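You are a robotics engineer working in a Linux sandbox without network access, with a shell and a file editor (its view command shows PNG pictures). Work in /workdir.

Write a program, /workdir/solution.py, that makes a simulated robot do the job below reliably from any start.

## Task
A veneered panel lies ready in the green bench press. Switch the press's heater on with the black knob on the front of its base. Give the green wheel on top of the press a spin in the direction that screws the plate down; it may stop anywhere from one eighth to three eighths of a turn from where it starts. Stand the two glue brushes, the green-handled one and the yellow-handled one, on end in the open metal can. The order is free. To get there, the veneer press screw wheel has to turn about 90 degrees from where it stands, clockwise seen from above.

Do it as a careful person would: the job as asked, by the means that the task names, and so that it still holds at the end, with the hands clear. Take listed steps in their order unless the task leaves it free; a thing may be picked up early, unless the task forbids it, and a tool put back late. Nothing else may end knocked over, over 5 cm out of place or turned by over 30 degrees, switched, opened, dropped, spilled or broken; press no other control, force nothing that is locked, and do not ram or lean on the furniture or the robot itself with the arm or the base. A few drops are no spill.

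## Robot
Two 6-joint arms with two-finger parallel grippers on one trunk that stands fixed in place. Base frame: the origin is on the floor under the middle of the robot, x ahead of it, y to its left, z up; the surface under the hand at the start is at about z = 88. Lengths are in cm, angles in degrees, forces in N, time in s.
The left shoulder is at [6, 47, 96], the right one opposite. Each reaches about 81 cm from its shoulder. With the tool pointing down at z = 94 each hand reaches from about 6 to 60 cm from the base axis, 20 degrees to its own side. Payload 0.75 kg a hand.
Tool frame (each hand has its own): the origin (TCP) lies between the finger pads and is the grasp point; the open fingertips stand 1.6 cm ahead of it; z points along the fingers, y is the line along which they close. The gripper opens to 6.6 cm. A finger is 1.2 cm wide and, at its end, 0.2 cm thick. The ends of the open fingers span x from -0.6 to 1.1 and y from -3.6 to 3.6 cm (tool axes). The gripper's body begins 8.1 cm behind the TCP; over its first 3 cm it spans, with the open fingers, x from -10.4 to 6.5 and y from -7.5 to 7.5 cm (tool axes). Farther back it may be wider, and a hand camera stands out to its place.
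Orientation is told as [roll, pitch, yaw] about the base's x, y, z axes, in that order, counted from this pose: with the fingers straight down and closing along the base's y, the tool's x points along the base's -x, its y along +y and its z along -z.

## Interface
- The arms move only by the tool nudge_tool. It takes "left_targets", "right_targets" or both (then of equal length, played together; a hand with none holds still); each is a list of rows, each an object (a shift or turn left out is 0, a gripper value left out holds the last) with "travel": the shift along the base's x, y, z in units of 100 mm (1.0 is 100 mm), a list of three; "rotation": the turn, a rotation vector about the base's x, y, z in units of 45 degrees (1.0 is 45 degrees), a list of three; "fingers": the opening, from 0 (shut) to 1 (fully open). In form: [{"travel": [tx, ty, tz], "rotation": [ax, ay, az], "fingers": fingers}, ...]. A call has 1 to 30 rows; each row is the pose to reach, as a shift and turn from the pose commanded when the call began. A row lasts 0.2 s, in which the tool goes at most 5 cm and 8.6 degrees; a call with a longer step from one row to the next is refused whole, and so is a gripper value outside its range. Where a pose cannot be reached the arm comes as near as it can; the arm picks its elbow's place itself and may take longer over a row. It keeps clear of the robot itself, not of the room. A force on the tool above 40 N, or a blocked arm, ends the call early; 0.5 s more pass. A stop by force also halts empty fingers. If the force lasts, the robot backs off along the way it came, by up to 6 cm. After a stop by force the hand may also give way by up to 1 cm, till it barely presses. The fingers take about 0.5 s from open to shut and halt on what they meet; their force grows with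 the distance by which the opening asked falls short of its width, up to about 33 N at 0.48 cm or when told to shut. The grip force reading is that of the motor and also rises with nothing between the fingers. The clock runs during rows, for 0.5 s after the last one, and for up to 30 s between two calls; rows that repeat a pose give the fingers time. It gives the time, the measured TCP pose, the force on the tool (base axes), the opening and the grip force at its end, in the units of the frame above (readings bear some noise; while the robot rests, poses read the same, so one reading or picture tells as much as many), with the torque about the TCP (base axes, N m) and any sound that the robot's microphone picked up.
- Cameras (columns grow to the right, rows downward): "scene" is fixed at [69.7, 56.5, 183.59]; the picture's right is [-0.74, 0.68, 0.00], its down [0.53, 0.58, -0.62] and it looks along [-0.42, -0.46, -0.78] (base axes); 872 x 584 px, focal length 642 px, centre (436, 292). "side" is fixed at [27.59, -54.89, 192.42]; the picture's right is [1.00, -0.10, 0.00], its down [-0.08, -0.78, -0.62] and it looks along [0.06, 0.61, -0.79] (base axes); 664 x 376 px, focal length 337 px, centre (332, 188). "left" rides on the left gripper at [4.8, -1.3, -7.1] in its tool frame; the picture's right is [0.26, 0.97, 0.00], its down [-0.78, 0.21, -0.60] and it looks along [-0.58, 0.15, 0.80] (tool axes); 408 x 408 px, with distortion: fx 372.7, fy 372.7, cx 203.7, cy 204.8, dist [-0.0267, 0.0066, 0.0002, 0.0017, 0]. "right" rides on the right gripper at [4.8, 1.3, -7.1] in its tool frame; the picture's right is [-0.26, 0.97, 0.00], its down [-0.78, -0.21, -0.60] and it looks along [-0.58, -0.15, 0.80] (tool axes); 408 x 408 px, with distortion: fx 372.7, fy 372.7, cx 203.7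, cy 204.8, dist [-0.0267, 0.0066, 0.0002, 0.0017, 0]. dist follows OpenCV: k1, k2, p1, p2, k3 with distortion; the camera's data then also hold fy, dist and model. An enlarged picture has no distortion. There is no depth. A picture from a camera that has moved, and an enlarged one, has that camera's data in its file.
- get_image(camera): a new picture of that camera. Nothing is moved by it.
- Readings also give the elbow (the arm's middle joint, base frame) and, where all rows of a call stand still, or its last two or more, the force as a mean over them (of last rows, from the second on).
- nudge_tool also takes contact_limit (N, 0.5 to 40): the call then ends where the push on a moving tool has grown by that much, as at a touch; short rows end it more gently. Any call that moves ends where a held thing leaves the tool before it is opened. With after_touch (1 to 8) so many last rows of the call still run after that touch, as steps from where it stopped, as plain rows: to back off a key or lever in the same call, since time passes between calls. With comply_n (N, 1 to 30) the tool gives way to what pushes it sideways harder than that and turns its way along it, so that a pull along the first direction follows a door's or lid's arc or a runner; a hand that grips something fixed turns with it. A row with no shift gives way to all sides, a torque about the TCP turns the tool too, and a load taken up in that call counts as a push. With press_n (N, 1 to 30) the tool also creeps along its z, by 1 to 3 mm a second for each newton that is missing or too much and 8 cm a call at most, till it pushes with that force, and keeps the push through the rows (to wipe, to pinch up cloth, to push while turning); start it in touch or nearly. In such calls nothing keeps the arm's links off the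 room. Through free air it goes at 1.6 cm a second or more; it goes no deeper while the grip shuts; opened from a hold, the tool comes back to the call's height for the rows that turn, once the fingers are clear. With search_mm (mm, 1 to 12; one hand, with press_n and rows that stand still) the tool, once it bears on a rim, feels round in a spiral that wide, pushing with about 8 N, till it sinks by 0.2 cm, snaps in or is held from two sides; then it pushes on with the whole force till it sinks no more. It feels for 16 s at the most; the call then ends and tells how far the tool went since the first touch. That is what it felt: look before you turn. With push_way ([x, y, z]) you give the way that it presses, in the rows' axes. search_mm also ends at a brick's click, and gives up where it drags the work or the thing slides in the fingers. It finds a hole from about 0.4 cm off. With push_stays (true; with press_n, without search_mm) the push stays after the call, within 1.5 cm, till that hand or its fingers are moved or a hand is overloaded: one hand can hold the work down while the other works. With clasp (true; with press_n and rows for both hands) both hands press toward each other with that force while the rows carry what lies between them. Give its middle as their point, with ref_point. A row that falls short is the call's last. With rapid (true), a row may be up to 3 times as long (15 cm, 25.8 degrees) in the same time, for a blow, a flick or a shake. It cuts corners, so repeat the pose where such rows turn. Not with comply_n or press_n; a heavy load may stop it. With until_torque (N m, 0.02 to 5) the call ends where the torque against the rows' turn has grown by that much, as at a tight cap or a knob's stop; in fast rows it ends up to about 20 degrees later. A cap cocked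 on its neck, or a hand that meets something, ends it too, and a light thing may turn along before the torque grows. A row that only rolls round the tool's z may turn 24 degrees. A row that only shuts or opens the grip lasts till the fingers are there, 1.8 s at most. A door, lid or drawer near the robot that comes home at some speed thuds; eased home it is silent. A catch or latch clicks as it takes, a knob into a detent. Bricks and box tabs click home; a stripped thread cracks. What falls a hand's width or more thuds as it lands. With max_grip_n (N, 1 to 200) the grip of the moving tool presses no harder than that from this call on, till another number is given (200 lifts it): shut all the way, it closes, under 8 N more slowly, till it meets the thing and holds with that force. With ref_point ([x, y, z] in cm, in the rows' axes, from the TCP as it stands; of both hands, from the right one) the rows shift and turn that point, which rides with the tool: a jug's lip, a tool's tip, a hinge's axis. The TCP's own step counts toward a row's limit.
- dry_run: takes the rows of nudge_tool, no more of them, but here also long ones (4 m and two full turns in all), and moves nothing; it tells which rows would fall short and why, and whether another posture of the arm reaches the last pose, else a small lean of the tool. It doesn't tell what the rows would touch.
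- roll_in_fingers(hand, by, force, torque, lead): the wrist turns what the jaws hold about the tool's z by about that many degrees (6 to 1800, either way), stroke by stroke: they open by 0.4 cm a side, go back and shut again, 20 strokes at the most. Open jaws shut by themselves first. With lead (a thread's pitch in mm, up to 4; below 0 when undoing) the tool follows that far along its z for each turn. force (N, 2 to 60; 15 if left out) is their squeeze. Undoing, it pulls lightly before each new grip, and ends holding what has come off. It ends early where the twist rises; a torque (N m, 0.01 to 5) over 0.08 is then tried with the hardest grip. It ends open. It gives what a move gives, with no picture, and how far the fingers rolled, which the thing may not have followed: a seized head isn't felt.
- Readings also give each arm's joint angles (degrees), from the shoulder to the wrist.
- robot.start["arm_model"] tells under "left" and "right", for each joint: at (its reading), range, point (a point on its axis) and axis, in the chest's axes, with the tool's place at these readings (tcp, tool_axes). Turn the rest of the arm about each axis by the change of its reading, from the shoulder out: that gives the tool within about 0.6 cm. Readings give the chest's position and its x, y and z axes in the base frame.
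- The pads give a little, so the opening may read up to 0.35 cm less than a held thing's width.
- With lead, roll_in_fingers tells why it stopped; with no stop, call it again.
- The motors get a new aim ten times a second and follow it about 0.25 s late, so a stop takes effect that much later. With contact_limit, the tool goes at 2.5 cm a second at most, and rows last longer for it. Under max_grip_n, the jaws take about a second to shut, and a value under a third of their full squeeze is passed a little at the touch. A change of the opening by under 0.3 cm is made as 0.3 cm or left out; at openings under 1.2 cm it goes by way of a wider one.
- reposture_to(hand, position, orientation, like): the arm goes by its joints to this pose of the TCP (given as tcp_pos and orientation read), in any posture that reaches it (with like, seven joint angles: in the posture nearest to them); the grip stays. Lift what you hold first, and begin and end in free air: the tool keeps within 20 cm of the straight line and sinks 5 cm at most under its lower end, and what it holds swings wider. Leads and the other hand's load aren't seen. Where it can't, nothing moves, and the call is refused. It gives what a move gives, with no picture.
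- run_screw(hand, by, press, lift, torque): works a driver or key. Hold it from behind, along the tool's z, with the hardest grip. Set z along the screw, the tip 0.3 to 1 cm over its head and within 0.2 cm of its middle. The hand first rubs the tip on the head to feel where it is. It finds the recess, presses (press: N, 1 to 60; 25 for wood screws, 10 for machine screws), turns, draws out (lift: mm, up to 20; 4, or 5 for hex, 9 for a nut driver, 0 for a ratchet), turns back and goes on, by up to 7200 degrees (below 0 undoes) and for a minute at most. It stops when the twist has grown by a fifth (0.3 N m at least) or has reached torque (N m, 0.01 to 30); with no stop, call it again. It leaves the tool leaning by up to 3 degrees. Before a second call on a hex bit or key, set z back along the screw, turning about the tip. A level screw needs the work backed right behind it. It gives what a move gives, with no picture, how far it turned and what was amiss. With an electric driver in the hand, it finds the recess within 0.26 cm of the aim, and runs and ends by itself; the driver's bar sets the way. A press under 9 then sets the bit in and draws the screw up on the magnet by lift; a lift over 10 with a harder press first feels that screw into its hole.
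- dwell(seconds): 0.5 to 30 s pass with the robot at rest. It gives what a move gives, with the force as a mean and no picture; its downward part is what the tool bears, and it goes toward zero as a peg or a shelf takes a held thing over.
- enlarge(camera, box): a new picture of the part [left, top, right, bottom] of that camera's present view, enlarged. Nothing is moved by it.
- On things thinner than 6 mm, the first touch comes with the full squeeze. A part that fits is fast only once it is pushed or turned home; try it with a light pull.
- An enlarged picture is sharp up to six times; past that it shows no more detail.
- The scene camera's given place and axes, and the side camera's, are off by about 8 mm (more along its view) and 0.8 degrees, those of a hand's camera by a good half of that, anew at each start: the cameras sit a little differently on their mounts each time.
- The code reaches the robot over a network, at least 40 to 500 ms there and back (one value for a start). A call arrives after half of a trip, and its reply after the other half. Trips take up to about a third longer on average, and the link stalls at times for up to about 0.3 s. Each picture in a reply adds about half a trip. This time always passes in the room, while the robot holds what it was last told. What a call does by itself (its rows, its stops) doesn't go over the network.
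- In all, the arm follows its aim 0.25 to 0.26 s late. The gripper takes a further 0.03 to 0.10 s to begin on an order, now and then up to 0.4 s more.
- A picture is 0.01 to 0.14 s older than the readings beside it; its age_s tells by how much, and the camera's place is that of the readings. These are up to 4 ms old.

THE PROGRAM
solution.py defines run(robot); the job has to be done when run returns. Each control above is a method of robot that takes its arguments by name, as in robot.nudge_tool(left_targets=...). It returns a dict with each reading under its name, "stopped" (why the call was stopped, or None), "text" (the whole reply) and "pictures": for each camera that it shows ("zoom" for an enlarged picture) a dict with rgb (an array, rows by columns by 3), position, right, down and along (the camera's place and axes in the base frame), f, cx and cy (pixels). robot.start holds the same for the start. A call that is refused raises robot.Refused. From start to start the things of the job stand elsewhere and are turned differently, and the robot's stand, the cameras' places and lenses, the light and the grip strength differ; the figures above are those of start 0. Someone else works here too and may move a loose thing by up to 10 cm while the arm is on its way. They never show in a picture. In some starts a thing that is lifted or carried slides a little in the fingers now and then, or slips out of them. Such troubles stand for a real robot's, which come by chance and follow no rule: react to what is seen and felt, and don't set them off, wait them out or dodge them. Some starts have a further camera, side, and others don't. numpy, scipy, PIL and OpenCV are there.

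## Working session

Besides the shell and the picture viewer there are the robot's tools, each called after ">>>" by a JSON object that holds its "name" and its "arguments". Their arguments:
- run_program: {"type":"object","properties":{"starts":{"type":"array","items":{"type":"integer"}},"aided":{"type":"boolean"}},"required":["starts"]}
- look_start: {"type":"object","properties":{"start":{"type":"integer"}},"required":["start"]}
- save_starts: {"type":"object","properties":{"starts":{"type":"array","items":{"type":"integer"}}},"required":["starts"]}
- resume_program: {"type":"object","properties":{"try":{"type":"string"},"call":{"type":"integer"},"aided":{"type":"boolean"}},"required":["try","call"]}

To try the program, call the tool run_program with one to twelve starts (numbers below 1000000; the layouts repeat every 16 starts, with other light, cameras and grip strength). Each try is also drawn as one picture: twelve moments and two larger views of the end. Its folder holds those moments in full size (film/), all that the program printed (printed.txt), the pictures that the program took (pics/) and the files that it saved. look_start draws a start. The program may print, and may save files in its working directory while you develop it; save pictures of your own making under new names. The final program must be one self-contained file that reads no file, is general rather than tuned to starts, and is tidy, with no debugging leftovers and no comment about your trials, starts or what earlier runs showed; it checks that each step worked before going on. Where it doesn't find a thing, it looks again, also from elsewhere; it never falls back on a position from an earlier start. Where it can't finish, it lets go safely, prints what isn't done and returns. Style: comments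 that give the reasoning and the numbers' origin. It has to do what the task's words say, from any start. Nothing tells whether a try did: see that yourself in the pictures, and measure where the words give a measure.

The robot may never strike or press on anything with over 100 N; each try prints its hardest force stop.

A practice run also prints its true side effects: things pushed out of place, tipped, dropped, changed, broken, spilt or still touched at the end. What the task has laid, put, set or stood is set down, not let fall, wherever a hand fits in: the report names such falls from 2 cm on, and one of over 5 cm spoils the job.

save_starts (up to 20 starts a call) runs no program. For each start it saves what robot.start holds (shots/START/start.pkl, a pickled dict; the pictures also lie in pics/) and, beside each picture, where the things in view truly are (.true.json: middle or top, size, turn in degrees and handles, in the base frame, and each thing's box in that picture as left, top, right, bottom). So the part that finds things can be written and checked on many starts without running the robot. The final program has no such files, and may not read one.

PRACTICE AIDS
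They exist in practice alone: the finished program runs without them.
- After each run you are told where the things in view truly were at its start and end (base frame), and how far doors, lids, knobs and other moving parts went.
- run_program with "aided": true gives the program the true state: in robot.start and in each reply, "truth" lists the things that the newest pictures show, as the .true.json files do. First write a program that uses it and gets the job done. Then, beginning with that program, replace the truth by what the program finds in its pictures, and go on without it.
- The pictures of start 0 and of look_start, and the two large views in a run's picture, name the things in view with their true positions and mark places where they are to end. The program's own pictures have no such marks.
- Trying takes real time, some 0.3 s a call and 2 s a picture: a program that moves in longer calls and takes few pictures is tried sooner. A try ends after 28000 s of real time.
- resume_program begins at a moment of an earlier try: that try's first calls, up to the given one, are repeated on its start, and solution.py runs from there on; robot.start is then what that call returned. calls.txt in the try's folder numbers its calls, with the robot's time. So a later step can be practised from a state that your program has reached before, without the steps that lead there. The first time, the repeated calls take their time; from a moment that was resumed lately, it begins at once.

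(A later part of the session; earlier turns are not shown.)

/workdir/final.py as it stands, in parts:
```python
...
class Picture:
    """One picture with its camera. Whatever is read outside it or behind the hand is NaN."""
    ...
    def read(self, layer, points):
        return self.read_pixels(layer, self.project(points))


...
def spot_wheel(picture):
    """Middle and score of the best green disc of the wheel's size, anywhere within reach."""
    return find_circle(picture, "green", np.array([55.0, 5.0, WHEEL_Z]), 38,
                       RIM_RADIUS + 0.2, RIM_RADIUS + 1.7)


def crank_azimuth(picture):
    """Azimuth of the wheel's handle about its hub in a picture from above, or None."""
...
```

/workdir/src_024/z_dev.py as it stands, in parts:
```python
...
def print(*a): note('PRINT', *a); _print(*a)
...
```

>>> {"name": "run_program", "arguments": {"starts": [136,137,138,139,140,141,142,143]}}

```text
start 136: the program ran to its end; ended at 280 s after 134 calls; force stops 0; side effects: none; picture: runs/031_start136/film.png
truly, at the start (base frame, cm): veneer press heater switch middle [56.8, 36.0, 91.6], turned to -0.0 degrees (shut 0.0, open 90.0); veneer press screw wheel middle [72.7, 23.0, 122.3], turned to 0.0 degrees (shut 0.0, open 1800.0); glue brush middle [48.0, -24.6, 88.6], turned -180.0 degrees; boiler can middle [43.8, -14.6, 93.5], turned -80.0 degrees; hide glue brush middle [58.3, -36.9, 88.6], turned -93.0 degrees; glue rag middle [45.3, -44.7, 88.3], its own corners [[36.9, -52.5, 88.4], [52.6, -53.0, 88.3], [53.4, -37.3, 88.3], [37.7, -36.8, 88.4]], 100% lying open
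truly, at the end (base frame, cm): veneer press heater switch middle [56.8, 36.0, 91.6], turned to 90.0 degrees (shut 0.0, open 90.0); veneer press screw wheel middle [73.0, 23.3, 122.3], turned to 86.4 degrees (shut 0.0, open 1800.0); glue brush middle [44.1, -10.6, 97.9], turned -99.0 degrees; boiler can middle [42.5, -14.8, 93.5], turned -81.0 degrees; hide glue brush middle [38.3, -15.8, 98.0], turned -169.0 degrees; glue rag middle [45.3, -44.7, 88.3], its own corners [[36.9, -52.5, 88.4], [52.6, -53.0, 88.3], [53.4, -37.3, 88.3], [37.7, -36.8, 88.4]], 100% lying open
truly, parts that move: veneer press heater switch turns from 0 (shut) to 90 (open) degrees: -0 at the start, -0 to 90 on the way, 90 at the end; veneer press screw wheel turns from 0 (shut) to 1800 (open) degrees: 0 at the start, 0 to 86.4 on the way, 86.4 at the end; veneer press platen slides from 0 (shut) to 40 (open) mm: 0 at the start, 0 to 1.9 on the way, 1.9 at the end; brad tacker trigger slides from 0 (shut) to 4 (open) mm: -0 at the start, -0 to -0 on the way, -0 at the end; palm sander pad turns from 0 (shut) to 360 (open) degrees: -0 at the start, -0 to -0 on the way, -0 at the end
The whole job is done.

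start 137: the program ran to its end; ended at 218 s after 131 calls; force stops 0; side effects: none; picture: runs/031_start137/film.png
truly, at the start (base frame, cm): veneer press heater switch middle [56.8, 36.0, 91.6], turned to -0.0 degrees (shut 0.0, open 90.0); veneer press screw wheel middle [72.7, 23.0, 122.3], turned to 0.0 degrees (shut 0.0, open 1800.0); glue brush middle [55.5, -14.4, 88.6], turned -85.0 degrees; boiler can middle [41.1, -9.3, 93.5], turned -1.0 degrees; hide glue brush middle [45.0, -32.6, 88.6], turned 177.0 degrees; glue rag middle [45.3, -44.7, 88.3], its own corners [[36.9, -52.5, 88.4], [52.6, -53.0, 88.3], [53.4, -37.3, 88.3], [37.7, -36.8, 88.4]], 100% lying open
truly, at the end (base frame, cm): veneer press heater switch middle [56.8, 36.0, 91.6], turned to 90.0 degrees (shut 0.0, open 90.0); veneer press screw wheel middle [73.0, 23.3, 122.3], turned to 86.2 degrees (shut 0.0, open 1800.0); glue brush middle [44.4, -10.5, 98.0], turned -15.0 degrees; boiler can middle [40.1, -10.1, 93.5], turned -8.0 degrees; hide glue brush middle [36.0, -11.7, 98.0], turned -160.0 degrees; glue rag middle [45.3, -44.7, 88.3], its own corners [[36.9, -52.5, 88.4], [52.6, -53.0, 88.3], [53.4, -37.3, 88.3], [37.7, -36.8, 88.4]], 100% lying open
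truly, parts that move: veneer press heater switch turns from 0 (shut) to 90 (open) degrees: -0 at the start, -0 to 90 on the way, 90 at the end; veneer press screw wheel turns from 0 (shut) to 1800 (open) degrees: 0 at the start, 0 to 86.2 on the way, 86.2 at the end; veneer press platen slides from 0 (shut) to 40 (open) mm: 0 at the start, 0 to 1.9 on the way, 1.9 at the end; brad tacker trigger slides from 0 (shut) to 4 (open) mm: -0 at the start, -0 to -0 on the way, -0 at the end; brad tacker safety nose slides from 0 (shut) to 4 (open) mm: -0 at the start, -0 to -0 on the way, -0 at the end
The whole job is done.

start 138: the program ran to its end; ended at 231 s after 128 calls; force stops 0; side effects: none; picture: runs/031_start138/film.png
truly, at the start (base frame, cm): veneer press heater switch middle [56.8, 36.0, 91.6], turned to -0.0 degrees (shut 0.0, open 90.0); veneer press screw wheel middle [72.7, 23.0, 122.3], turned to 0.0 degrees (shut 0.0, open 1800.0); glue brush middle [44.3, -16.8, 88.6], turned -95.0 degrees; boiler can middle [53.8, -11.4, 93.5], turned 92.0 degrees; hide glue brush middle [44.7, -30.1, 88.6], turned -2.0 degrees; glue rag middle [45.3, -44.7, 88.3], its own corners [[36.9, -52.5, 88.4], [52.6, -53.0, 88.3], [53.4, -37.3, 88.3], [37.7, -36.8, 88.4]], 100% lying open
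truly, at the end (base frame, cm): veneer press heater switch middle [56.8, 36.0, 91.6], turned to 90.0 degrees (shut 0.0, open 90.0); veneer press screw wheel middle [73.0, 23.3, 122.3], turned to 84.4 degrees (shut 0.0, open 1800.0); glue brush middle [57.5, -11.7, 98.1], turned -7.0 degrees; boiler can middle [53.1, -10.9, 93.5], turned 98.0 degrees; hide glue brush middle [48.8, -10.9, 98.0], turned 4.0 degrees; glue rag middle [45.3, -44.7, 88.3], its own corners [[36.9, -52.5, 88.4], [52.6, -53.0, 88.3], [53.4, -37.3, 88.3], [37.7, -36.8, 88.4]], 100% lying open
truly, parts that move: veneer press heater switch turns from 0 (shut) to 90 (open) degrees: -0 at the start, -0 to 90 on the way, 90 at the end; veneer press screw wheel turns from 0 (shut) to 1800 (open) degrees: 0 at the start, 0 to 84.4 on the way, 84.4 at the end; veneer press platen slides from 0 (shut) to 40 (open) mm: 0 at the start, 0 to 1.9 on the way, 1.9 at the end
The whole job is done.

start 139: the program ran to its end; ended at 206 s after 132 calls; force stops 0; side effects: none; picture: runs/031_start139/film.png
truly, at the start (base frame, cm): veneer press heater switch middle [51.8, 41.0, 91.6], turned to -0.0 degrees (shut 0.0, open 90.0); veneer press screw wheel middle [67.7, 28.0, 122.3], turned to 0.0 degrees (shut 0.0, open 1800.0); glue brush middle [34.2, -14.5, 88.6], turned 98.0 degrees; boiler can middle [43.5, 5.3, 93.5], turned 55.0 degrees; hide glue brush middle [58.1, -20.4, 88.6], turned -168.0 degrees; glue rag middle [40.3, -39.7, 88.3], its own corners [[31.9, -47.5, 88.4], [47.6, -48.0, 88.3], [48.4, -32.3, 88.3], [32.7, -31.8, 88.4]], 100% lying open; brad tacker trigger middle [65.8, -62.0, 104.3], slid to -0.0 (shut 0.0, open 0.4); veneer press platen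 middle [68.0, 28.0, 103.2], slid to 0.0 (shut 0.0, open 4.0); brad tacker safety nose middle [62.6, -62.0, 89.1], slid to -0.0 (shut 0.0, open 0.4)
truly, at the end (base frame, cm): veneer press heater switch middle [51.8, 41.0, 91.6], turned to 90.0 degrees (shut 0.0, open 90.0); veneer press screw wheel middle [68.0, 28.3, 122.3], turned to 87.0 degrees (shut 0.0, open 1800.0); glue brush middle [37.4, 4.9, 98.0], turned 13.0 degrees; boiler can middle [41.6, 5.5, 93.5], turned 59.0 degrees; hide glue brush middle [45.8, 5.0, 97.9], turned -15.0 degrees; glue rag middle [40.3, -39.7, 88.3], its own corners [[31.9, -47.5, 88.4], [47.6, -48.0, 88.3], [48.4, -32.3, 88.3], [32.7, -31.8, 88.4]], 100% lying open; brad tacker trigger middle [65.8, -62.0, 104.3], slid to -0.0 (shut 0.0, open 0.4); veneer press platen middle [68.0, 28.0, 103.0], slid to 0.19 (shut 0.0, open 4.0)
truly, parts that move: veneer press heater switch turns from 0 (shut) to 90 (open) degrees: -0 at the start, -0 to 90 on the way, 90 at the end; veneer press screw wheel turns from 0 (shut) to 1800 (open) degrees: 0 at the start, 0 to 87 on the way, 87 at the end; brad tacker trigger slides from 0 (shut) to 4 (open) mm: -0 at the start, -0 to -0 on the way, -0 at the end; veneer press platen slides from 0 (shut) to 40 (open) mm: 0 at the start, 0 to 1.9 on the way, 1.9 at the end; brad tacker safety nose slides from 0 (shut) to 4 (open) mm: -0 at the start, -0 to -0 on the way, -0 at the end
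The whole job is done.

start 140: the program ran to its end; ended at 206 s after 128 calls; force stops 0; side effects: none; picture: runs/031_start140/film.png
truly, at the start (base frame, cm): veneer press heater switch middle [51.8, 36.0, 91.6], turned to -0.0 degrees (shut 0.0, open 90.0); veneer press screw wheel middle [67.7, 23.0, 122.3], turned to 0.0 degrees (shut 0.0, open 1800.0); glue brush middle [55.2, -31.2, 88.6], turned -83.0 degrees; boiler can middle [39.5, -9.6, 93.5], turned -180.0 degrees; hide glue brush middle [41.5, -24.9, 88.6], turned 174.0 degrees; glue rag middle [40.3, -44.7, 88.3], its own corners [[31.9, -52.5, 88.4], [47.6, -53.0, 88.3], [48.4, -37.3, 88.3], [32.7, -36.8, 88.4]], 100% lying open; brad tacker trigger middle [65.8, -67.0, 104.3], slid to -0.0 (shut 0.0, open 0.4)
truly, at the end (base frame, cm): veneer press heater switch middle [51.8, 36.0, 91.6], turned to 90.0 degrees (shut 0.0, open 90.0); veneer press screw wheel middle [68.0, 23.3, 122.3], turned to 91.4 degrees (shut 0.0, open 1800.0); glue brush middle [34.6, -6.9, 97.9], turned 134.0 degrees; boiler can middle [38.6, -8.6, 93.5], turned -171.0 degrees; hide glue brush middle [42.7, -9.9, 98.1], turned 21.0 degrees; glue rag middle [40.3, -44.7, 88.3], its own corners [[31.9, -52.5, 88.4], [47.6, -53.0, 88.3], [48.4, -37.3, 88.3], [32.7, -36.8, 88.4]], 100% lying open; brad tacker trigger middle [65.8, -67.0, 104.3], slid to -0.0 (shut 0.0, open 0.4)
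truly, parts that move: veneer press heater switch turns from 0 (shut) to 90 (open) degrees: -0 at the start, -0 to 90 on the way, 90 at the end; veneer press screw wheel turns from 0 (shut) to 1800 (open) degrees: 0 at the start, 0 to 91.4 on the way, 91.4 at the end; brad tacker trigger slides from 0 (shut) to 4 (open) mm: -0 at the start, -0 to -0 on the way, -0 at the end; veneer press platen slides from 0 (shut) to 40 (open) mm: 0 at the start, 0 to 2 on the way, 2 at the end; knob drawer slides from 0 (shut) to 306 (open) mm: 0 at the start, 0 to 0 on the way, 0 at the end; glide drawer slides from 0 (shut) to 306 (open) mm: 0 at the start, 0 to 0 on the way, 0 at the end; brad tacker safety nose slides from 0 (shut) to 4 (open) mm: -0 at the start, -0 to -0 on the way, -0 at the end; palm sander pad turns from 0 (shut) to 360 (open) degrees: -0 at the start, -0 to -0 on the way, -0 at the end
The whole job is done.

start 141: the program ran to its end; ended at 250 s after 145 calls; force stops 0; side effects: none; picture: runs/031_start141/film.png
truly, at the start (base frame, cm): veneer press heater switch middle [56.8, 36.0, 91.6], turned to -0.0 degrees (shut 0.0, open 90.0); veneer press screw wheel middle [72.7, 23.0, 122.3], turned to 0.0 degrees (shut 0.0, open 1800.0); glue brush middle [43.7, -18.7, 88.6], turned 180.0 degrees; boiler can middle [43.0, -3.7, 93.5], turned 53.0 degrees; hide glue brush middle [60.2, -37.7, 88.6], turned -86.0 degrees; glue rag middle [45.3, -44.7, 88.3], its own corners [[36.9, -52.5, 88.4], [52.6, -53.0, 88.3], [53.4, -37.3, 88.3], [37.7, -36.8, 88.4]], 100% lying open
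truly, at the end (base frame, cm): veneer press heater switch middle [56.8, 36.0, 91.6], turned to 90.0 degrees (shut 0.0, open 90.0); veneer press screw wheel middle [73.0, 23.3, 122.3], turned to 80.3 degrees (shut 0.0, open 1800.0); glue brush middle [38.5, -5.3, 98.1], turned -164.0 degrees; boiler can middle [42.7, -3.7, 93.5], turned 58.0 degrees; hide glue brush middle [47.0, -4.0, 98.1], turned -13.0 degrees; glue rag middle [45.3, -44.7, 88.3], its own corners [[36.9, -52.5, 88.4], [52.6, -53.0, 88.3], [53.4, -37.3, 88.3], [37.7, -36.8, 88.4]], 100% lying open
truly, parts that move: veneer press heater switch turns from 0 (shut) to 90 (open) degrees: -0 at the start, -0 to 90 on the way, 90 at the end; veneer press screw wheel turns from 0 (shut) to 1800 (open) degrees: 0 at the start, 0 to 80.3 on the way, 80.3 at the end; veneer press platen slides from 0 (shut) to 40 (open) mm: 0 at the start, 0 to 1.8 on the way, 1.8 at the end; knob drawer slides from 0 (shut) to 306 (open) mm: 0 at the start, 0 to 0 on the way, 0 at the end; brad tacker trigger slides from 0 (shut) to 4 (open) mm: -0 at the start, -0 to -0 on the way, -0 at the end; palm sander pad turns from 0 (shut) to 360 (open) degrees: -0 at the start, -0 to -0 on the way, -0 at the end
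The whole job is done.

start 142: the program ran to its end; ended at 231 s after 130 calls; force stops 0; side effects: none; picture: runs/031_start142/film.png
truly, at the start (base frame, cm): veneer press heater switch middle [46.8, 36.0, 91.6], turned to -0.0 degrees (shut 0.0, open 90.0); veneer press screw wheel middle [62.7, 23.0, 122.3], turned to 0.0 degrees (shut 0.0, open 1800.0); glue brush middle [33.1, -20.4, 88.6], turned 5.0 degrees; boiler can middle [37.7, 4.4, 93.5], turned -142.0 degrees; hide glue brush middle [46.6, -26.5, 88.6], turned -177.0 degrees; glue rag middle [35.3, -44.7, 88.3], its own corners [[26.9, -52.5, 88.4], [42.6, -53.0, 88.3], [43.4, -37.3, 88.3], [27.7, -36.8, 88.4]], 100% lying open; brad tacker trigger middle [60.8, -67.0, 104.3], slid to -0.0 (shut 0.0, open 0.4); veneer press platen middle [63.0, 23.0, 103.2], slid to 0.0 (shut 0.0, open 4.0); brad tacker safety nose middle [57.6, -67.0, 89.1], slid to -0.0 (shut 0.0, open 0.4); tack cloth middle [36.2, 73.3, 80.3], its own corners [[28.6, 63.9, 80.4], [45.2, 65.7, 80.4], [43.6, 82.3, 80.3], [27.0, 80.5, 80.4]], 100% lying open; sander battery middle [41.0, -88.0, 101.0], turned -90.0 degrees
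truly, at the end (base frame, cm): veneer press heater switch middle [46.8, 36.0, 91.6], turned to 90.0 degrees (shut 0.0, open 90.0); veneer press screw wheel middle [63.0, 23.3, 122.3], turned to 89.7 degrees (shut 0.0, open 1800.0); glue brush middle [32.7, 3.1, 98.0], turned 13.0 degrees; boiler can middle [36.9, 3.9, 93.5], turned -145.0 degrees; hide glue brush middle [41.4, 3.9, 98.1], turned 1.0 degrees; glue rag middle [35.3, -44.7, 88.3], its own corners [[26.9, -52.5, 88.4], [42.6, -53.0, 88.3], [43.4, -37.3, 88.3], [27.7, -36.8, 88.4]], 100% lying open; brad tacker trigger middle [60.8, -67.0, 104.3], slid to -0.0 (shut 0.0, open 0.4); veneer press platen middle [63.0, 23.0, 103.0], slid to 0.2 (shut 0.0, open 4.0); brad tacker safety nose middle [57.6, -67.0, 89.1], slid to -0.0 (shut 0.0, open 0.4)
truly, parts that move: veneer press heater switch turns from 0 (shut) to 90 (open) degrees: -0 at the start, -0 to 90 on the way, 90 at the end; veneer press screw wheel turns from 0 (shut) to 1800 (open) degrees: 0 at the start, 0 to 89.7 on the way, 89.7 at the end; brad tacker trigger slides from 0 (shut) to 4 (open) mm: -0 at the start, -0 to -0 on the way, -0 at the end; veneer press platen slides from 0 (shut) to 40 (open) mm: 0 at the start, 0 to 2 on the way, 2 at the end; brad tacker safety nose slides from 0 (shut) to 4 (open) mm: -0 at the start, -0 to -0 on the way, -0 at the end; knob drawer slides from 0 (shut) to 306 (open) mm: 0 at the start, 0 to 0 on the way, 0 at the end; clamp cupboard door turns from 0 (shut) to 100 (open) degrees: 0 at the start, 0 to 0 on the way, 0 at the end
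The whole job is done.

start 143: the program ran to its end; ended at 227 s after 127 calls; force stops 0; side effects: none; picture: runs/031_start143/film.png
truly, at the start (base frame, cm): veneer press heater switch middle [46.8, 31.0, 91.6], turned to -0.0 degrees (shut 0.0, open 90.0); veneer press screw wheel middle [62.7, 18.0, 122.3], turned to 0.0 degrees (shut 0.0, open 1800.0); glue brush middle [31.6, -23.4, 88.6], turned -161.0 degrees; boiler can middle [34.0, -9.9, 93.5], turned 109.0 degrees; hide glue brush middle [37.2, -33.6, 88.6], turned 11.0 degrees; glue rag middle [35.3, -49.7, 88.3], its own corners [[26.9, -57.5, 88.4], [42.6, -58.0, 88.3], [43.4, -42.3, 88.3], [27.7, -41.8, 88.4]], 100% lying open; brad tacker trigger middle [60.8, -72.0, 104.3], slid to -0.0 (shut 0.0, open 0.4); tack cloth middle [36.2, 68.3, 80.3], its own corners [[28.6, 58.9, 80.4], [45.2, 60.7, 80.4], [43.6, 77.3, 80.3], [27.0, 75.5, 80.4]], 100% lying open
truly, at the end (base frame, cm): veneer press heater switch middle [46.8, 31.0, 91.6], turned to 90.0 degrees (shut 0.0, open 90.0); veneer press screw wheel middle [63.0, 18.3, 122.3], turned to 92.5 degrees (shut 0.0, open 1800.0); glue brush middle [35.5, -7.4, 97.7], turned 25.0 degrees; boiler can middle [32.4, -10.1, 93.5], turned 115.0 degrees; hide glue brush middle [28.4, -11.8, 98.1], turned 10.0 degrees; glue rag middle [35.3, -49.7, 88.3], its own corners [[26.9, -57.5, 88.4], [42.6, -58.0, 88.3], [43.4, -42.3, 88.3], [27.7, -41.8, 88.4]], 100% lying open; brad tacker trigger middle [60.8, -72.0, 104.3], slid to -0.0 (shut 0.0, open 0.4)
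truly, parts that move: veneer press heater switch turns from 0 (shut) to 90 (open) degrees: -0 at the start, -0 to 90 on the way, 90 at the end; veneer press screw wheel turns from 0 (shut) to 1800 (open) degrees: 0 at the start, 0 to 92.5 on the way, 92.5 at the end; brad tacker trigger slides from 0 (shut) to 4 (open) mm: -0 at the start, -0 to -0 on the way, -0 at the end; veneer press platen slides from 0 (shut) to 40 (open) mm: 0 at the start, 0 to 2.1 on the way, 2.1 at the end; knob drawer slides from 0 (shut) to 306 (open) mm: 0 at the start, 0 to 0 on the way, 0 at the end; glide drawer slides from 0 (shut) to 306 (open) mm: 0 at the start, 0 to 0 on the way, 0 at the end; clamp cupboard door turns from 0 (shut) to 100 (open) degrees: 0 at the start, 0 to 0 on the way, 0 at the end; brad tacker safety nose slides from 0 (shut) to 4 (open) mm: -0 at the start, -0 to -0 on the way, -0 at the end
The whole job is done.
```

>>> {"name": "run_program", "arguments": {"starts": [144,145,146,147,148,149,150,151]}}

```text
start 144: the program ran to its end; ended at 206 s after 137 calls; force stops 0; side effects: none; picture: runs/032_start144/film.png
truly, at the start (base frame, cm): veneer press heater switch middle [46.8, 36.0, 91.6], turned to -0.0 degrees (shut 0.0, open 90.0); veneer press screw wheel middle [62.7, 23.0, 122.3], turned to 0.0 degrees (shut 0.0, open 1800.0); glue brush middle [33.9, -11.6, 88.6], turned 105.0 degrees; boiler can middle [45.0, -8.0, 93.5], turned 0.0 degrees; hide glue brush middle [35.7, -27.2, 88.6], turned 7.0 degrees; glue rag middle [35.3, -44.7, 88.3], its own corners [[26.9, -52.5, 88.4], [42.6, -53.0, 88.3], [43.4, -37.3, 88.3], [27.7, -36.8, 88.4]], 100% lying open; brad tacker trigger middle [60.8, -67.0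, 104.3], slid to -0.0 (shut 0.0, open 0.4); veneer press platen middle [63.0, 23.0, 103.2], slid to 0.0 (shut 0.0, open 4.0); brad tacker safety nose middle [57.6, -67.0, 89.1], slid to -0.0 (shut 0.0, open 0.4); tack cloth middle [36.2, 73.3, 80.3], its own corners [[28.6, 63.9, 80.4], [45.2, 65.7, 80.4], [43.6, 82.3, 80.3], [27.0, 80.5, 80.4]], 100% lying open
truly, at the end (base frame, cm): veneer press heater switch middle [46.8, 36.0, 91.6], turned to 90.0 degrees (shut 0.0, open 90.0); veneer press screw wheel middle [63.0, 23.3, 122.3], turned to 85.9 degrees (shut 0.0, open 1800.0); glue brush middle [49.6, -9.5, 98.1], turned 173.0 degrees; boiler can middle [45.3, -8.7, 93.5], turned -5.0 degrees; hide glue brush middle [41.2, -10.2, 98.0], turned 15.0 degrees; glue rag middle [35.3, -44.7, 88.3], its own corners [[26.9, -52.5, 88.4], [42.6, -53.0, 88.3], [43.4, -37.3, 88.3], [27.7, -36.8, 88.4]], 100% lying open; veneer press platen middle [63.0, 23.0, 103.0], slid to 0.19 (shut 0.0, open 4.0); brad tacker safety nose middle [57.6, -67.0, 89.1], slid to -0.0 (shut 0.0, open 0.4)
truly, parts that move: veneer press heater switch turns from 0 (shut) to 90 (open) degrees: -0 at the start, -0 to 90 on the way, 90 at the end; veneer press screw wheel turns from 0 (shut) to 1800 (open) degrees: 0 at the start, 0 to 85.9 on the way, 85.9 at the end; brad tacker trigger slides from 0 (shut) to 4 (open) mm: -0 at the start, -0 to -0 on the way, -0 at the end; veneer press platen slides from 0 (shut) to 40 (open) mm: 0 at the start, 0 to 1.9 on the way, 1.9 at the end; brad tacker safety nose slides from 0 (shut) to 4 (open) mm: -0 at the start, -0 to -0 on the way, -0 at the end; knob drawer slides from 0 (shut) to 306 (open) mm: 0 at the start, 0 to 0 on the way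, 0 at the end; glide drawer slides from 0 (shut) to 306 (open) mm: 0 at the start, 0 to 0 on the way, 0 at the end; clamp cupboard door turns from 0 (shut) to 100 (open) degrees: 0 at the start, 0 to 0 on the way, 0 at the end
The whole job is done.

start 145: the program ran to its end; ended at 257 s after 137 calls; force stops 0; side effects: none; picture: runs/032_start145/film.png
truly, at the start (base frame, cm): veneer press heater switch middle [56.8, 36.0, 91.6], turned to -0.0 degrees (shut 0.0, open 90.0); veneer press screw wheel middle [72.7, 23.0, 122.3], turned to 0.0 degrees (shut 0.0, open 1800.0); glue brush middle [46.8, -18.6, 88.6], turned 13.0 degrees; boiler can middle [48.0, 0.4, 93.5], turned -1.0 degrees; hide glue brush middle [52.8, -30.4, 88.6], turned 178.0 degrees; glue rag middle [45.3, -44.7, 88.3], its own corners [[36.9, -52.5, 88.4], [52.6, -53.0, 88.3], [53.4, -37.3, 88.3], [37.7, -36.8, 88.4]], 100% lying open
truly, at the end (base frame, cm): veneer press heater switch middle [56.8, 36.0, 91.6], turned to 88.1 degrees (shut 0.0, open 90.0); veneer press screw wheel middle [73.0, 23.3, 122.3], turned to 82.8 degrees (shut 0.0, open 1800.0); glue brush middle [45.6, -2.3, 97.3], turned 70.0 degrees; boiler can middle [48.0, 0.4, 93.5], turned -1.0 degrees; hide glue brush middle [45.7, 0.8, 96.1], turned -166.0 degrees; glue rag middle [45.3, -44.7, 88.3], its own corners [[36.9, -52.5, 88.4], [52.6, -53.0, 88.3], [53.4, -37.3, 88.3], [37.7, -36.8, 88.4]], 100% lying open
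truly, parts that move: veneer press heater switch turns from 0 (shut) to 90 (open) degrees: -0 at the start, -0 to 88.4 on the way, 88.1 at the end; veneer press screw wheel turns from 0 (shut) to 1800 (open) degrees: 0 at the start, 0 to 82.8 on the way, 82.8 at the end; veneer press platen slides from 0 (shut) to 40 (open) mm: 0 at the start, 0 to 1.8 on the way, 1.8 at the end; brad tacker safety nose slides from 0 (shut) to 4 (open) mm: -0 at the start, -0 to -0 on the way, -0 at the end; brad tacker trigger slides from 0 (shut) to 4 (open) mm: -0 at the start, -0 to -0 on the way, -0 at the end
The whole job is done.

start 146: the program ran to its end; ended at 242 s after 130 calls; force stops 0; side effects: none; picture: runs/032_start146/film.png
truly, at the start (base frame, cm): veneer press heater switch middle [56.8, 36.0, 91.6], turned to -0.0 degrees (shut 0.0, open 90.0); veneer press screw wheel middle [72.7, 23.0, 122.3], turned to 0.0 degrees (shut 0.0, open 1800.0); glue brush middle [49.5, -16.2, 88.6], turned 153.0 degrees; boiler can middle [47.4, -0.9, 93.5], turned -84.0 degrees; hide glue brush middle [53.1, -27.0, 88.6], turned 178.0 degrees; glue rag middle [45.3, -44.7, 88.3], its own corners [[36.9, -52.5, 88.4], [52.6, -53.0, 88.3], [53.4, -37.3, 88.3], [37.7, -36.8, 88.4]], 100% lying open
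truly, at the end (base frame, cm): veneer press heater switch middle [56.8, 36.0, 91.6], turned to 90.0 degrees (shut 0.0, open 90.0); veneer press screw wheel middle [73.0, 23.3, 122.3], turned to 85.5 degrees (shut 0.0, open 1800.0); glue brush middle [43.2, -0.6, 97.8], turned 9.0 degrees; boiler can middle [47.6, -0.9, 93.5], turned -85.0 degrees; hide glue brush middle [52.0, -2.0, 98.1], turned -20.0 degrees; glue rag middle [45.3, -44.7, 88.3], its own corners [[36.9, -52.5, 88.4], [52.6, -53.0, 88.3], [53.4, -37.3, 88.3], [37.7, -36.8, 88.4]], 100% lying open
truly, parts that move: veneer press heater switch turns from 0 (shut) to 90 (open) degrees: -0 at the start, -0 to 90 on the way, 90 at the end; veneer press screw wheel turns from 0 (shut) to 1800 (open) degrees: 0 at the start, 0 to 85.5 on the way, 85.5 at the end; veneer press platen slides from 0 (shut) to 40 (open) mm: 0 at the start, 0 to 1.9 on the way, 1.9 at the end; brad tacker safety nose slides from 0 (shut) to 4 (open) mm: -0 at the start, -0 to -0 on the way, -0 at the end
The whole job is done.

start 147: the program ran to its end; ended at 228 s after 145 calls; force stops 0; side effects: none; picture: runs/032_start147/film.png
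truly, at the start (base frame, cm): veneer press heater switch middle [46.8, 36.0, 91.6], turned to -0.0 degrees (shut 0.0, open 90.0); veneer press screw wheel middle [62.7, 23.0, 122.3], turned to 0.0 degrees (shut 0.0, open 1800.0); glue brush middle [36.0, -22.6, 88.6], turned 10.0 degrees; boiler can middle [33.8, -4.3, 93.5], turned 84.0 degrees; hide glue brush middle [45.5, -28.5, 88.6], turned 3.0 degrees; glue rag middle [35.3, -44.7, 88.3], its own corners [[26.9, -52.5, 88.4], [42.6, -53.0, 88.3], [43.4, -37.3, 88.3], [27.7, -36.8, 88.4]], 100% lying open; brad tacker trigger middle [60.8, -67.0, 104.3], slid to -0.0 (shut 0.0, open 0.4); veneer press platen middle [63.0, 23.0, 103.2], slid to 0.0 (shut 0.0, open 4.0); brad tacker safety nose middle [57.6, -67.0, 89.1], slid to -0.0 (shut 0.0, open 0.4); tack cloth middle [36.2, 73.3, 80.3], its own corners [[28.6, 63.9, 80.4], [45.2, 65.7, 80.4], [43.6, 82.3, 80.3], [27.0, 80.5, 80.4]], 100% lying open
truly, at the end (base frame, cm): veneer press heater switch middle [46.8, 36.0, 91.6], turned to 90.0 degrees (shut 0.0, open 90.0); veneer press screw wheel middle [63.0, 23.3, 122.3], turned to 89.6 degrees (shut 0.0, open 1800.0); glue brush middle [29.2, -7.3, 98.0], turned 28.0 degrees; boiler can middle [33.1, -5.4, 93.5], turned 75.0 degrees; hide glue brush middle [37.3, -4.5, 98.0], turned -158.0 degrees; glue rag middle [35.3, -44.7, 88.3], its own corners [[26.9, -52.5, 88.4], [42.6, -53.0, 88.3], [43.4, -37.3, 88.3], [27.7, -36.8, 88.4]], 100% lying open; brad tacker trigger middle [60.8, -67.0, 104.3], slid to -0.0 (shut 0.0, open 0.4); veneer press platen middle [63.0, 23.0, 103.0], slid to 0.2 (shut 0.0, open 4.0); brad tacker safety nose middle [57.6, -67.0, 89.1], slid to -0.0 (shut 0.0,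 open 0.4); sander battery middle [41.0, -88.0, 101.0], turned -90.0 degrees
truly, parts that move: veneer press heater switch turns from 0 (shut) to 90 (open) degrees: -0 at the start, -0 to 90 on the way, 90 at the end; veneer press screw wheel turns from 0 (shut) to 1800 (open) degrees: 0 at the start, 0 to 89.6 on the way, 89.6 at the end; brad tacker trigger slides from 0 (shut) to 4 (open) mm: -0 at the start, -0 to -0 on the way, -0 at the end; veneer press platen slides from 0 (shut) to 40 (open) mm: 0 at the start, 0 to 2 on the way, 2 at the end; brad tacker safety nose slides from 0 (shut) to 4 (open) mm: -0 at the start, -0 to -0 on the way, -0 at the end
Trouble in standing the green brush in the can: it does not lie where it was seen
The whole job is done.

start 148: the program ran to its end; ended at 202 s after 129 calls; force stops 0; side effects: none; picture: runs/032_start148/film.png
truly, at the start (base frame, cm): veneer press heater switch middle [46.8, 36.0, 91.6], turned to -0.0 degrees (shut 0.0, open 90.0); veneer press screw wheel middle [62.7, 23.0, 122.3], turned to 0.0 degrees (shut 0.0, open 1800.0); glue brush middle [45.3, -19.0, 88.6], turned 0.0 degrees; boiler can middle [35.7, -8.0, 93.5], turned 169.0 degrees; hide glue brush middle [38.7, -24.4, 88.6], turned 171.0 degrees; glue rag middle [35.3, -44.7, 88.3], its own corners [[26.9, -52.5, 88.4], [42.6, -53.0, 88.3], [43.4, -37.3, 88.3], [27.7, -36.8, 88.4]], 100% lying open; brad tacker trigger middle [60.8, -67.0, 104.3], slid to -0.0 (shut 0.0, open 0.4); veneer press platen middle [63.0, 23.0, 103.2], slid to 0.0 (shut 0.0, open 4.0); brad tacker safety nose middle [57.6, -67.0, 89.1], slid to -0.0 (shut 0.0, open 0.4); tack cloth middle [36.2, 73.3, 80.3], its own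 corners [[28.6, 63.9, 80.4], [45.2, 65.7, 80.4], [43.6, 82.3, 80.3], [27.0, 80.5, 80.4]], 100% lying open; sander battery middle [41.0, -88.0, 101.0], turned -90.0 degrees
truly, at the end (base frame, cm): veneer press heater switch middle [46.8, 36.0, 91.6], turned to 89.0 degrees (shut 0.0, open 90.0); veneer press screw wheel middle [63.0, 23.3, 122.3], turned to 84.0 degrees (shut 0.0, open 1800.0); glue brush middle [34.8, -6.8, 96.1], turned 105.0 degrees; boiler can middle [34.7, -9.0, 93.5], turned 156.0 degrees; hide glue brush middle [30.9, -9.3, 97.2], turned 154.0 degrees; glue rag middle [35.3, -44.7, 88.3], its own corners [[26.9, -52.5, 88.4], [42.6, -53.0, 88.3], [43.4, -37.3, 88.3], [27.7, -36.8, 88.4]], 100% lying open; brad tacker trigger middle [60.8, -67.0, 104.3], slid to -0.0 (shut 0.0, open 0.4); veneer press platen middle [63.0, 23.0, 103.0], slid to 0.19 (shut 0.0, open 4.0); brad tacker safety nose middle [57.6, -67.0, 89.1], slid to -0.0 (shut 0.0, open 0.4); laid-up veneer panel middle [63.0, 23.0, 97.4], turned 0.0 degrees
truly, parts that move: veneer press heater switch turns from 0 (shut) to 90 (open) degrees: -0 at the start, -0 to 89.4 on the way, 89 at the end; veneer press screw wheel turns from 0 (shut) to 1800 (open) degrees: 0 at the start, 0 to 84 on the way, 84 at the end; brad tacker trigger slides from 0 (shut) to 4 (open) mm: -0 at the start, -0 to -0 on the way, -0 at the end; veneer press platen slides from 0 (shut) to 40 (open) mm: 0 at the start, 0 to 1.9 on the way, 1.9 at the end; brad tacker safety nose slides from 0 (shut) to 4 (open) mm: -0 at the start, -0 to -0 on the way, -0 at the end
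The whole job is done.

start 149: the program ran to its end; ended at 226 s after 144 calls; force stops 0; side effects: none; picture: runs/032_start149/film.png
truly, at the start (base frame, cm): veneer press heater switch middle [51.8, 41.0, 91.6], turned to -0.0 degrees (shut 0.0, open 90.0); veneer press screw wheel middle [67.7, 28.0, 122.3], turned to 0.0 degrees (shut 0.0, open 1800.0); glue brush middle [45.0, -15.2, 88.6], turned -28.0 degrees; boiler can middle [43.2, 2.0, 93.5], turned -173.0 degrees; hide glue brush middle [52.2, -32.2, 88.6], turned -93.0 degrees; glue rag middle [40.3, -39.7, 88.3], its own corners [[31.9, -47.5, 88.4], [47.6, -48.0, 88.3], [48.4, -32.3, 88.3], [32.7, -31.8, 88.4]], 100% lying open; brad tacker trigger middle [65.8, -62.0, 104.3], slid to -0.0 (shut 0.0, open 0.4); sander battery middle [46.0, -83.0, 101.0], turned -90.0 degrees; veneer press platen middle [68.0, 28.0, 103.2], slid to 0.0 (shut 0.0, open 4.0); sander battery release key middle [51.4, -83.0, 101.0], slid to -0.0 (shut 0.0, open 0.4); brad tacker safety nose middle [62.6, -62.0, 89.1], slid to -0.0 (shut 0.0, open 0.4)
truly, at the end (base frame, cm): veneer press heater switch middle [51.8, 41.0, 91.6], turned to 89.4 degrees (shut 0.0, open 90.0); veneer press screw wheel middle [68.0, 28.3, 122.3], turned to 91.1 degrees (shut 0.0, open 1800.0); glue brush middle [38.3, 1.4, 98.1], turned 8.0 degrees; boiler can middle [42.7, 2.2, 93.5], turned -168.0 degrees; hide glue brush middle [47.0, 1.6, 98.1], turned -6.0 degrees; glue rag middle [40.3, -39.7, 88.3], its own corners [[31.9, -47.5, 88.4], [47.6, -48.0, 88.3], [48.4, -32.3, 88.3], [32.7, -31.8, 88.4]], 100% lying open; brad tacker trigger middle [65.8, -62.0, 104.3], slid to -0.0 (shut 0.0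, open 0.4); sander battery middle [46.0, -83.0, 101.0], turned -90.0 degrees; veneer press platen middle [68.0, 28.0, 103.0], slid to 0.2 (shut 0.0, open 4.0); sander battery release key middle [51.4, -83.0, 101.0], slid to -0.0 (shut 0.0, open 0.4)
truly, parts that move: veneer press heater switch turns from 0 (shut) to 90 (open) degrees: -0 at the start, -0 to 89.4 on the way, 89.4 at the end; veneer press screw wheel turns from 0 (shut) to 1800 (open) degrees: 0 at the start, 0 to 91.1 on the way, 91.1 at the end; brad tacker trigger slides from 0 (shut) to 4 (open) mm: -0 at the start, -0 to -0 on the way, -0 at the end; veneer press platen slides from 0 (shut) to 40 (open) mm: 0 at the start, 0 to 2 on the way, 2 at the end; sander battery release key slides from 0 (shut) to 4 (open) mm: -0 at the start, -0 to -0 on the way, -0 at the end; brad tacker safety nose slides from 0 (shut) to 4 (open) mm: -0 at the start, -0 to -0 on the way, -0 at the end; palm sander pad turns from 0 (shut) to 360 (open) degrees: -0 at the start, -0 to -0 on the way, -0 at the end
Trouble in standing the yellow brush in the can: it does not lie where it was seen
The whole job is done.

start 150: the program ran to its end; ended at 219 s after 152 calls; force stops 0; side effects: none; picture: runs/032_start150/film.png
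truly, at the start (base frame, cm): veneer press heater switch middle [51.8, 31.0, 91.6], turned to -0.0 degrees (shut 0.0, open 90.0); veneer press screw wheel middle [67.7, 18.0, 122.3], turned to 0.0 degrees (shut 0.0, open 1800.0); glue brush middle [50.3, -24.0, 88.6], turned 0.0 degrees; boiler can middle [47.8, -13.3, 93.5], turned 0.0 degrees; hide glue brush middle [41.7, -32.8, 88.6], turned 160.0 degrees; glue rag middle [40.3, -49.7, 88.3], its own corners [[31.9, -57.5, 88.4], [47.6, -58.0, 88.3], [48.4, -42.3, 88.3], [32.7, -41.8, 88.4]], 100% lying open; tack cloth middle [41.2, 68.3, 80.3], its own corners [[33.6, 58.9, 80.4], [50.2, 60.7, 80.4], [48.6, 77.3, 80.3], [32.0, 75.5, 80.4]], 100% lying open
truly, at the end (base frame, cm): veneer press heater switch middle [51.8, 31.0, 91.6], turned to 90.0 degrees (shut 0.0, open 90.0); veneer press screw wheel middle [67.7, 18.0, 122.3], turned to 0.0 degrees (shut 0.0, open 1800.0); glue brush middle [43.0, -13.5, 98.0], turned 2.0 degrees; boiler can middle [47.4, -13.1, 93.5], turned 4.0 degrees; hide glue brush middle [51.8, -12.6, 98.1], turned -7.0 degrees; glue rag middle [40.3, -49.7, 88.3], its own corners [[31.9, -57.5, 88.4], [47.6, -58.0, 88.3], [48.4, -42.3, 88.3], [32.7, -41.8, 88.4]], 100% lying open; tack cloth middle [41.2, 68.3, 80.3], its own corners [[33.6, 58.9, 80.4], [50.2, 60.7, 80.4], [48.6, 77.3, 80.3], [32.0, 75.5, 80.4]], 100% lying open
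truly, parts that move: veneer press heater switch turns from 0 (shut) to 90 (open) degrees: -0 at the start, -0 to 90 on the way, 90 at the end; veneer press screw wheel turns from 0 (shut) to 1800 (open) degrees: 0 at the start, 0 to 0 on the way, 0 at the end; veneer press platen slides from 0 (shut) to 40 (open) mm: 0 at the start, 0 to 0 on the way, 0 at the end
Trouble in turning the wheel: out of reach
Trouble in turning the wheel: out of reach
Trouble in turning the wheel: out of reach
Trouble in turning the wheel: out of reach
Trouble in turning the wheel: out of reach
Not done: turning the wheel

start 151: the program ran to its end; ended at 230 s after 132 calls; force stops 0; side effects: none; picture: runs/032_start151/film.png
truly, at the start (base frame, cm): veneer press heater switch middle [56.8, 36.0, 91.6], turned to -0.0 degrees (shut 0.0, open 90.0); veneer press screw wheel middle [72.7, 23.0, 122.3], turned to 0.0 degrees (shut 0.0, open 1800.0); glue brush middle [55.3, -19.0, 88.6], turned 0.0 degrees; boiler can middle [42.8, -1.7, 93.5], turned 55.0 degrees; hide glue brush middle [58.7, -28.1, 88.6], turned -169.0 degrees; glue rag middle [45.3, -44.7, 88.3], its own corners [[36.9, -52.5, 88.4], [52.6, -53.0, 88.3], [53.4, -37.3, 88.3], [37.7, -36.8, 88.4]], 100% lying open
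truly, at the end (base frame, cm): veneer press heater switch middle [56.8, 36.0, 91.6], turned to 89.9 degrees (shut 0.0, open 90.0); veneer press screw wheel middle [72.9, 23.3, 122.3], turned to 77.2 degrees (shut 0.0, open 1800.0); glue brush middle [39.9, -3.8, 98.0], turned 28.0 degrees; boiler can middle [43.8, -1.8, 93.5], turned 58.0 degrees; hide glue brush middle [48.2, -2.8, 98.1], turned -12.0 degrees; glue rag middle [45.3, -44.7, 88.3], its own corners [[36.9, -52.5, 88.4], [52.6, -53.0, 88.3], [53.4, -37.3, 88.3], [37.7, -36.8, 88.4]], 100% lying open
truly, parts that move: veneer press heater switch turns from 0 (shut) to 90 (open) degrees: -0 at the start, -0 to 89.9 on the way, 89.9 at the end; veneer press screw wheel turns from 0 (shut) to 1800 (open) degrees: 0 at the start, 0 to 82.1 on the way, 77.2 at the end; veneer press platen slides from 0 (shut) to 40 (open) mm: 0 at the start, 0 to 1.8 on the way, 1.7 at the end
The whole job is done.
```

View /workdir/runs/031_start139/film.png

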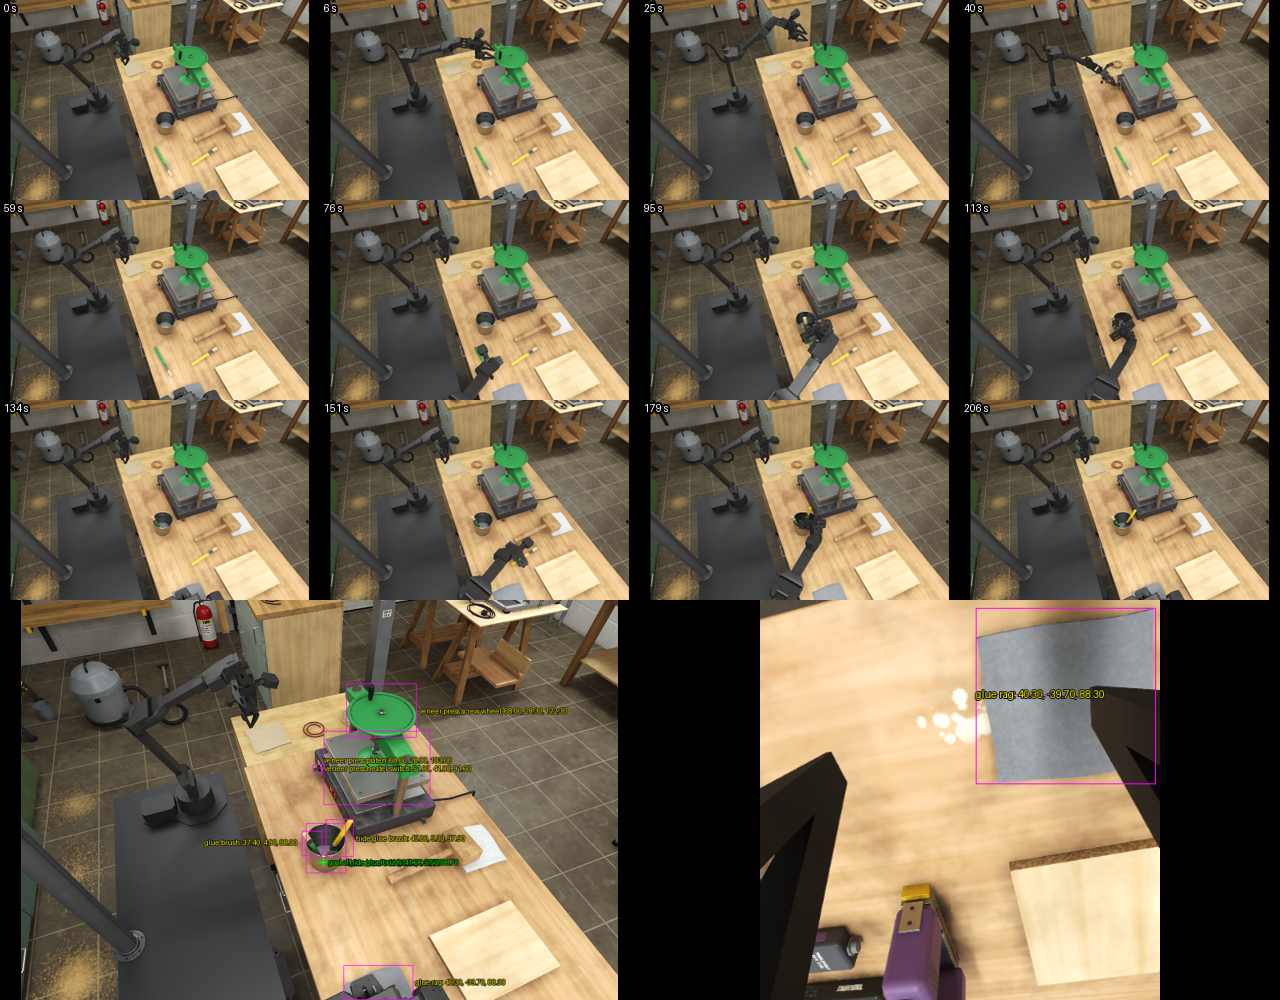

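```bash
cd /workdir && head -32 runs/032_start150/calls.txt | tr '\n' ';'; echo; ls runs/032_start150/pics | grep png | head -30 | tr '\n' ' '; cat tv.py | head -20; cat > t31.py <<'E'
exec(open('tv.py').read())
import glob,json,os
def load(f):
    d=json.load(open(f[:-4]+'.json')); d['rgb']=cv2.imread(f)[:,:,::-1].copy(); return d
for f in sorted(glob.glob('runs/032_start150/pics/*.png'))[:14]:
    p=Picture(load(f)); 
    if 'right' in f: continue
    print(os.path.basename(f), spot_wheel(p), crank_azimuth(p))
E
python3 t31.py
```

```text
1 0.3 s get_image;2 0.5 s get_image;3 1.4 s get_image;4 1.6 s get_image;5 2.9 s nudge_tool;6 3.1 s get_image;7 3.4 s get_image;8 5.1 s nudge_tool;9 7.0 s nudge_tool;10 8.3 s nudge_tool;11 8.5 s get_image;12 8.8 s get_image;13 10.1 s nudge_tool;14 10.2 s get_image;15 10.6 s get_image;16 12.3 s nudge_tool;17 14.4 s nudge_tool;18 15.7 s nudge_tool;19 15.9 s get_image;20 16.2 s get_image;21 17.6 s nudge_tool;22 17.8 s get_image;23 18.0 s get_image;24 19.7 s nudge_tool;25 21.9 s nudge_tool;26 23.2 s nudge_tool;27 23.4 s get_image;28 23.6 s get_image;29 25.0 s nudge_tool;30 25.2 s get_image;31 25.4 s get_image;32 27.1 s nudge_tool;
000_left.png 000_right.png 000_scene.png 000_side.png 001_scene.png 002_side.png 003_scene.png 004_side.png 006_scene.png 007_side.png 012_scene.png 013_side.png 015_scene.png 016_side.png 021_scene.png 022_side.png 024_scene.png 025_side.png 030_scene.png 031_side.png 033_scene.png 034_side.png 039_scene.png 040_side.png 042_scene.png 043_side.png 049_left.png 051_left.png 054_left.png 056_left.png import pickle,sys,time
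for f in ('a_head','b_vision'): exec(open(f'src/{f}.py').read())
DRAW=[]
_fit=fit_outline
def fit_outline(picture,layer,model,spread,reaches,least):
    x,found=_fit(picture,layer,model,spread,reaches,least)
    P,T,r=model(x); P=P+np.reshape(r,(-1,1))*unit(np.cross(P-picture.eye,T))
    im=np.array(picture.data['rgb'])[:,:,::-1].copy(); m=np.isnan(picture.layers['bright']); im[m]=im[m]*0.6+np.array([70,0,0])
    for u,f in zip(picture.project(P),found):
        if not np.isnan(u[0]): cv2.circle(im,tuple((u*16).astype(int).tolist()),22,(255,255,0) if np.isnan(f) else (255,0,255) if f else (0,0,255),-1,cv2.LINE_AA,4)
    DRAW.append(im); fit_outline.last=(x,found); return x,found
def show(cols=6,h=260,out='my/t.png'):
    ims=[cv2.resize(i,(h,h),interpolation=cv2.INTER_AREA) for i in DRAW]
    ims+=[np.zeros((h,h,3),np.uint8)]*(-len(ims)%cols); cv2.imwrite(out,np.vstack([np.hstack(ims[i:i+cols]) for i in range(0,len(ims),cols)]))
def handpic(e,mount,side):
    pose=e['R' if side=='right' else 'L']; w=e['wR' if side=='right' else 'wL']
    p=Picture(e['cam'],pose[1]@mount)
    for s in (1,-1): p.hide(carried(pose,finger_points(w,s)))
    return p
np.set_printoptions(precision=2,suppress=True,linewidth=200)
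000_left.png (array([ 16.32, -33.67, 122.3 ]), np.float64(0.0)) None
000_scene.png (array([ 67.08,  18.43, 122.3 ]), np.float64(0.8493398030598959)) 183.89725282560616
000_side.png (array([ 67.13,  15.98, 122.3 ]), np.float64(0.808776060740153)) 204.56841847007837
001_scene.png (array([ 67.08,  18.43, 122.3 ]), np.float64(0.8450137774149576)) 183.71025952707217
002_side.png (array([ 67.13,  15.98, 122.3 ]), np.float64(0.8091588020324707)) 204.43329400872122
003_scene.png (array([ 67.08,  18.43, 122.3 ]), np.float64(0.8421636422475179)) 183.77710095283658
004_side.png (array([ 67.13,  15.98, 122.3 ]), np.float64(0.8105730215708414)) 204.44324036334578
006_scene.png (array([ 67.08,  18.43, 122.3 ]), np.float64(0.8471037546793619)) 183.70822891830346
007_side.png (array([ 67.13,  15.98, 122.3 ]), np.float64(0.8061598141988119)) 204.44937320735588
012_scene.png (array([ 67.08,  18.43, 122.3 ]), np.float64(0.8468848069508871)) 183.90872601228165
013_side.png (array([ 67.13,  15.98, 122.3 ]), np.float64(0.8087705771128336)) 204.37783807198335
015_scene.png (array([ 67.08,  18.43, 122.3 ]), np.float64(0.8484098116556803)) 183.80661878151426
016_side.png (array([ 67.13,  15.98, 122.3 ]), np.float64(0.8069510459899902)) 204.27949318811662
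```

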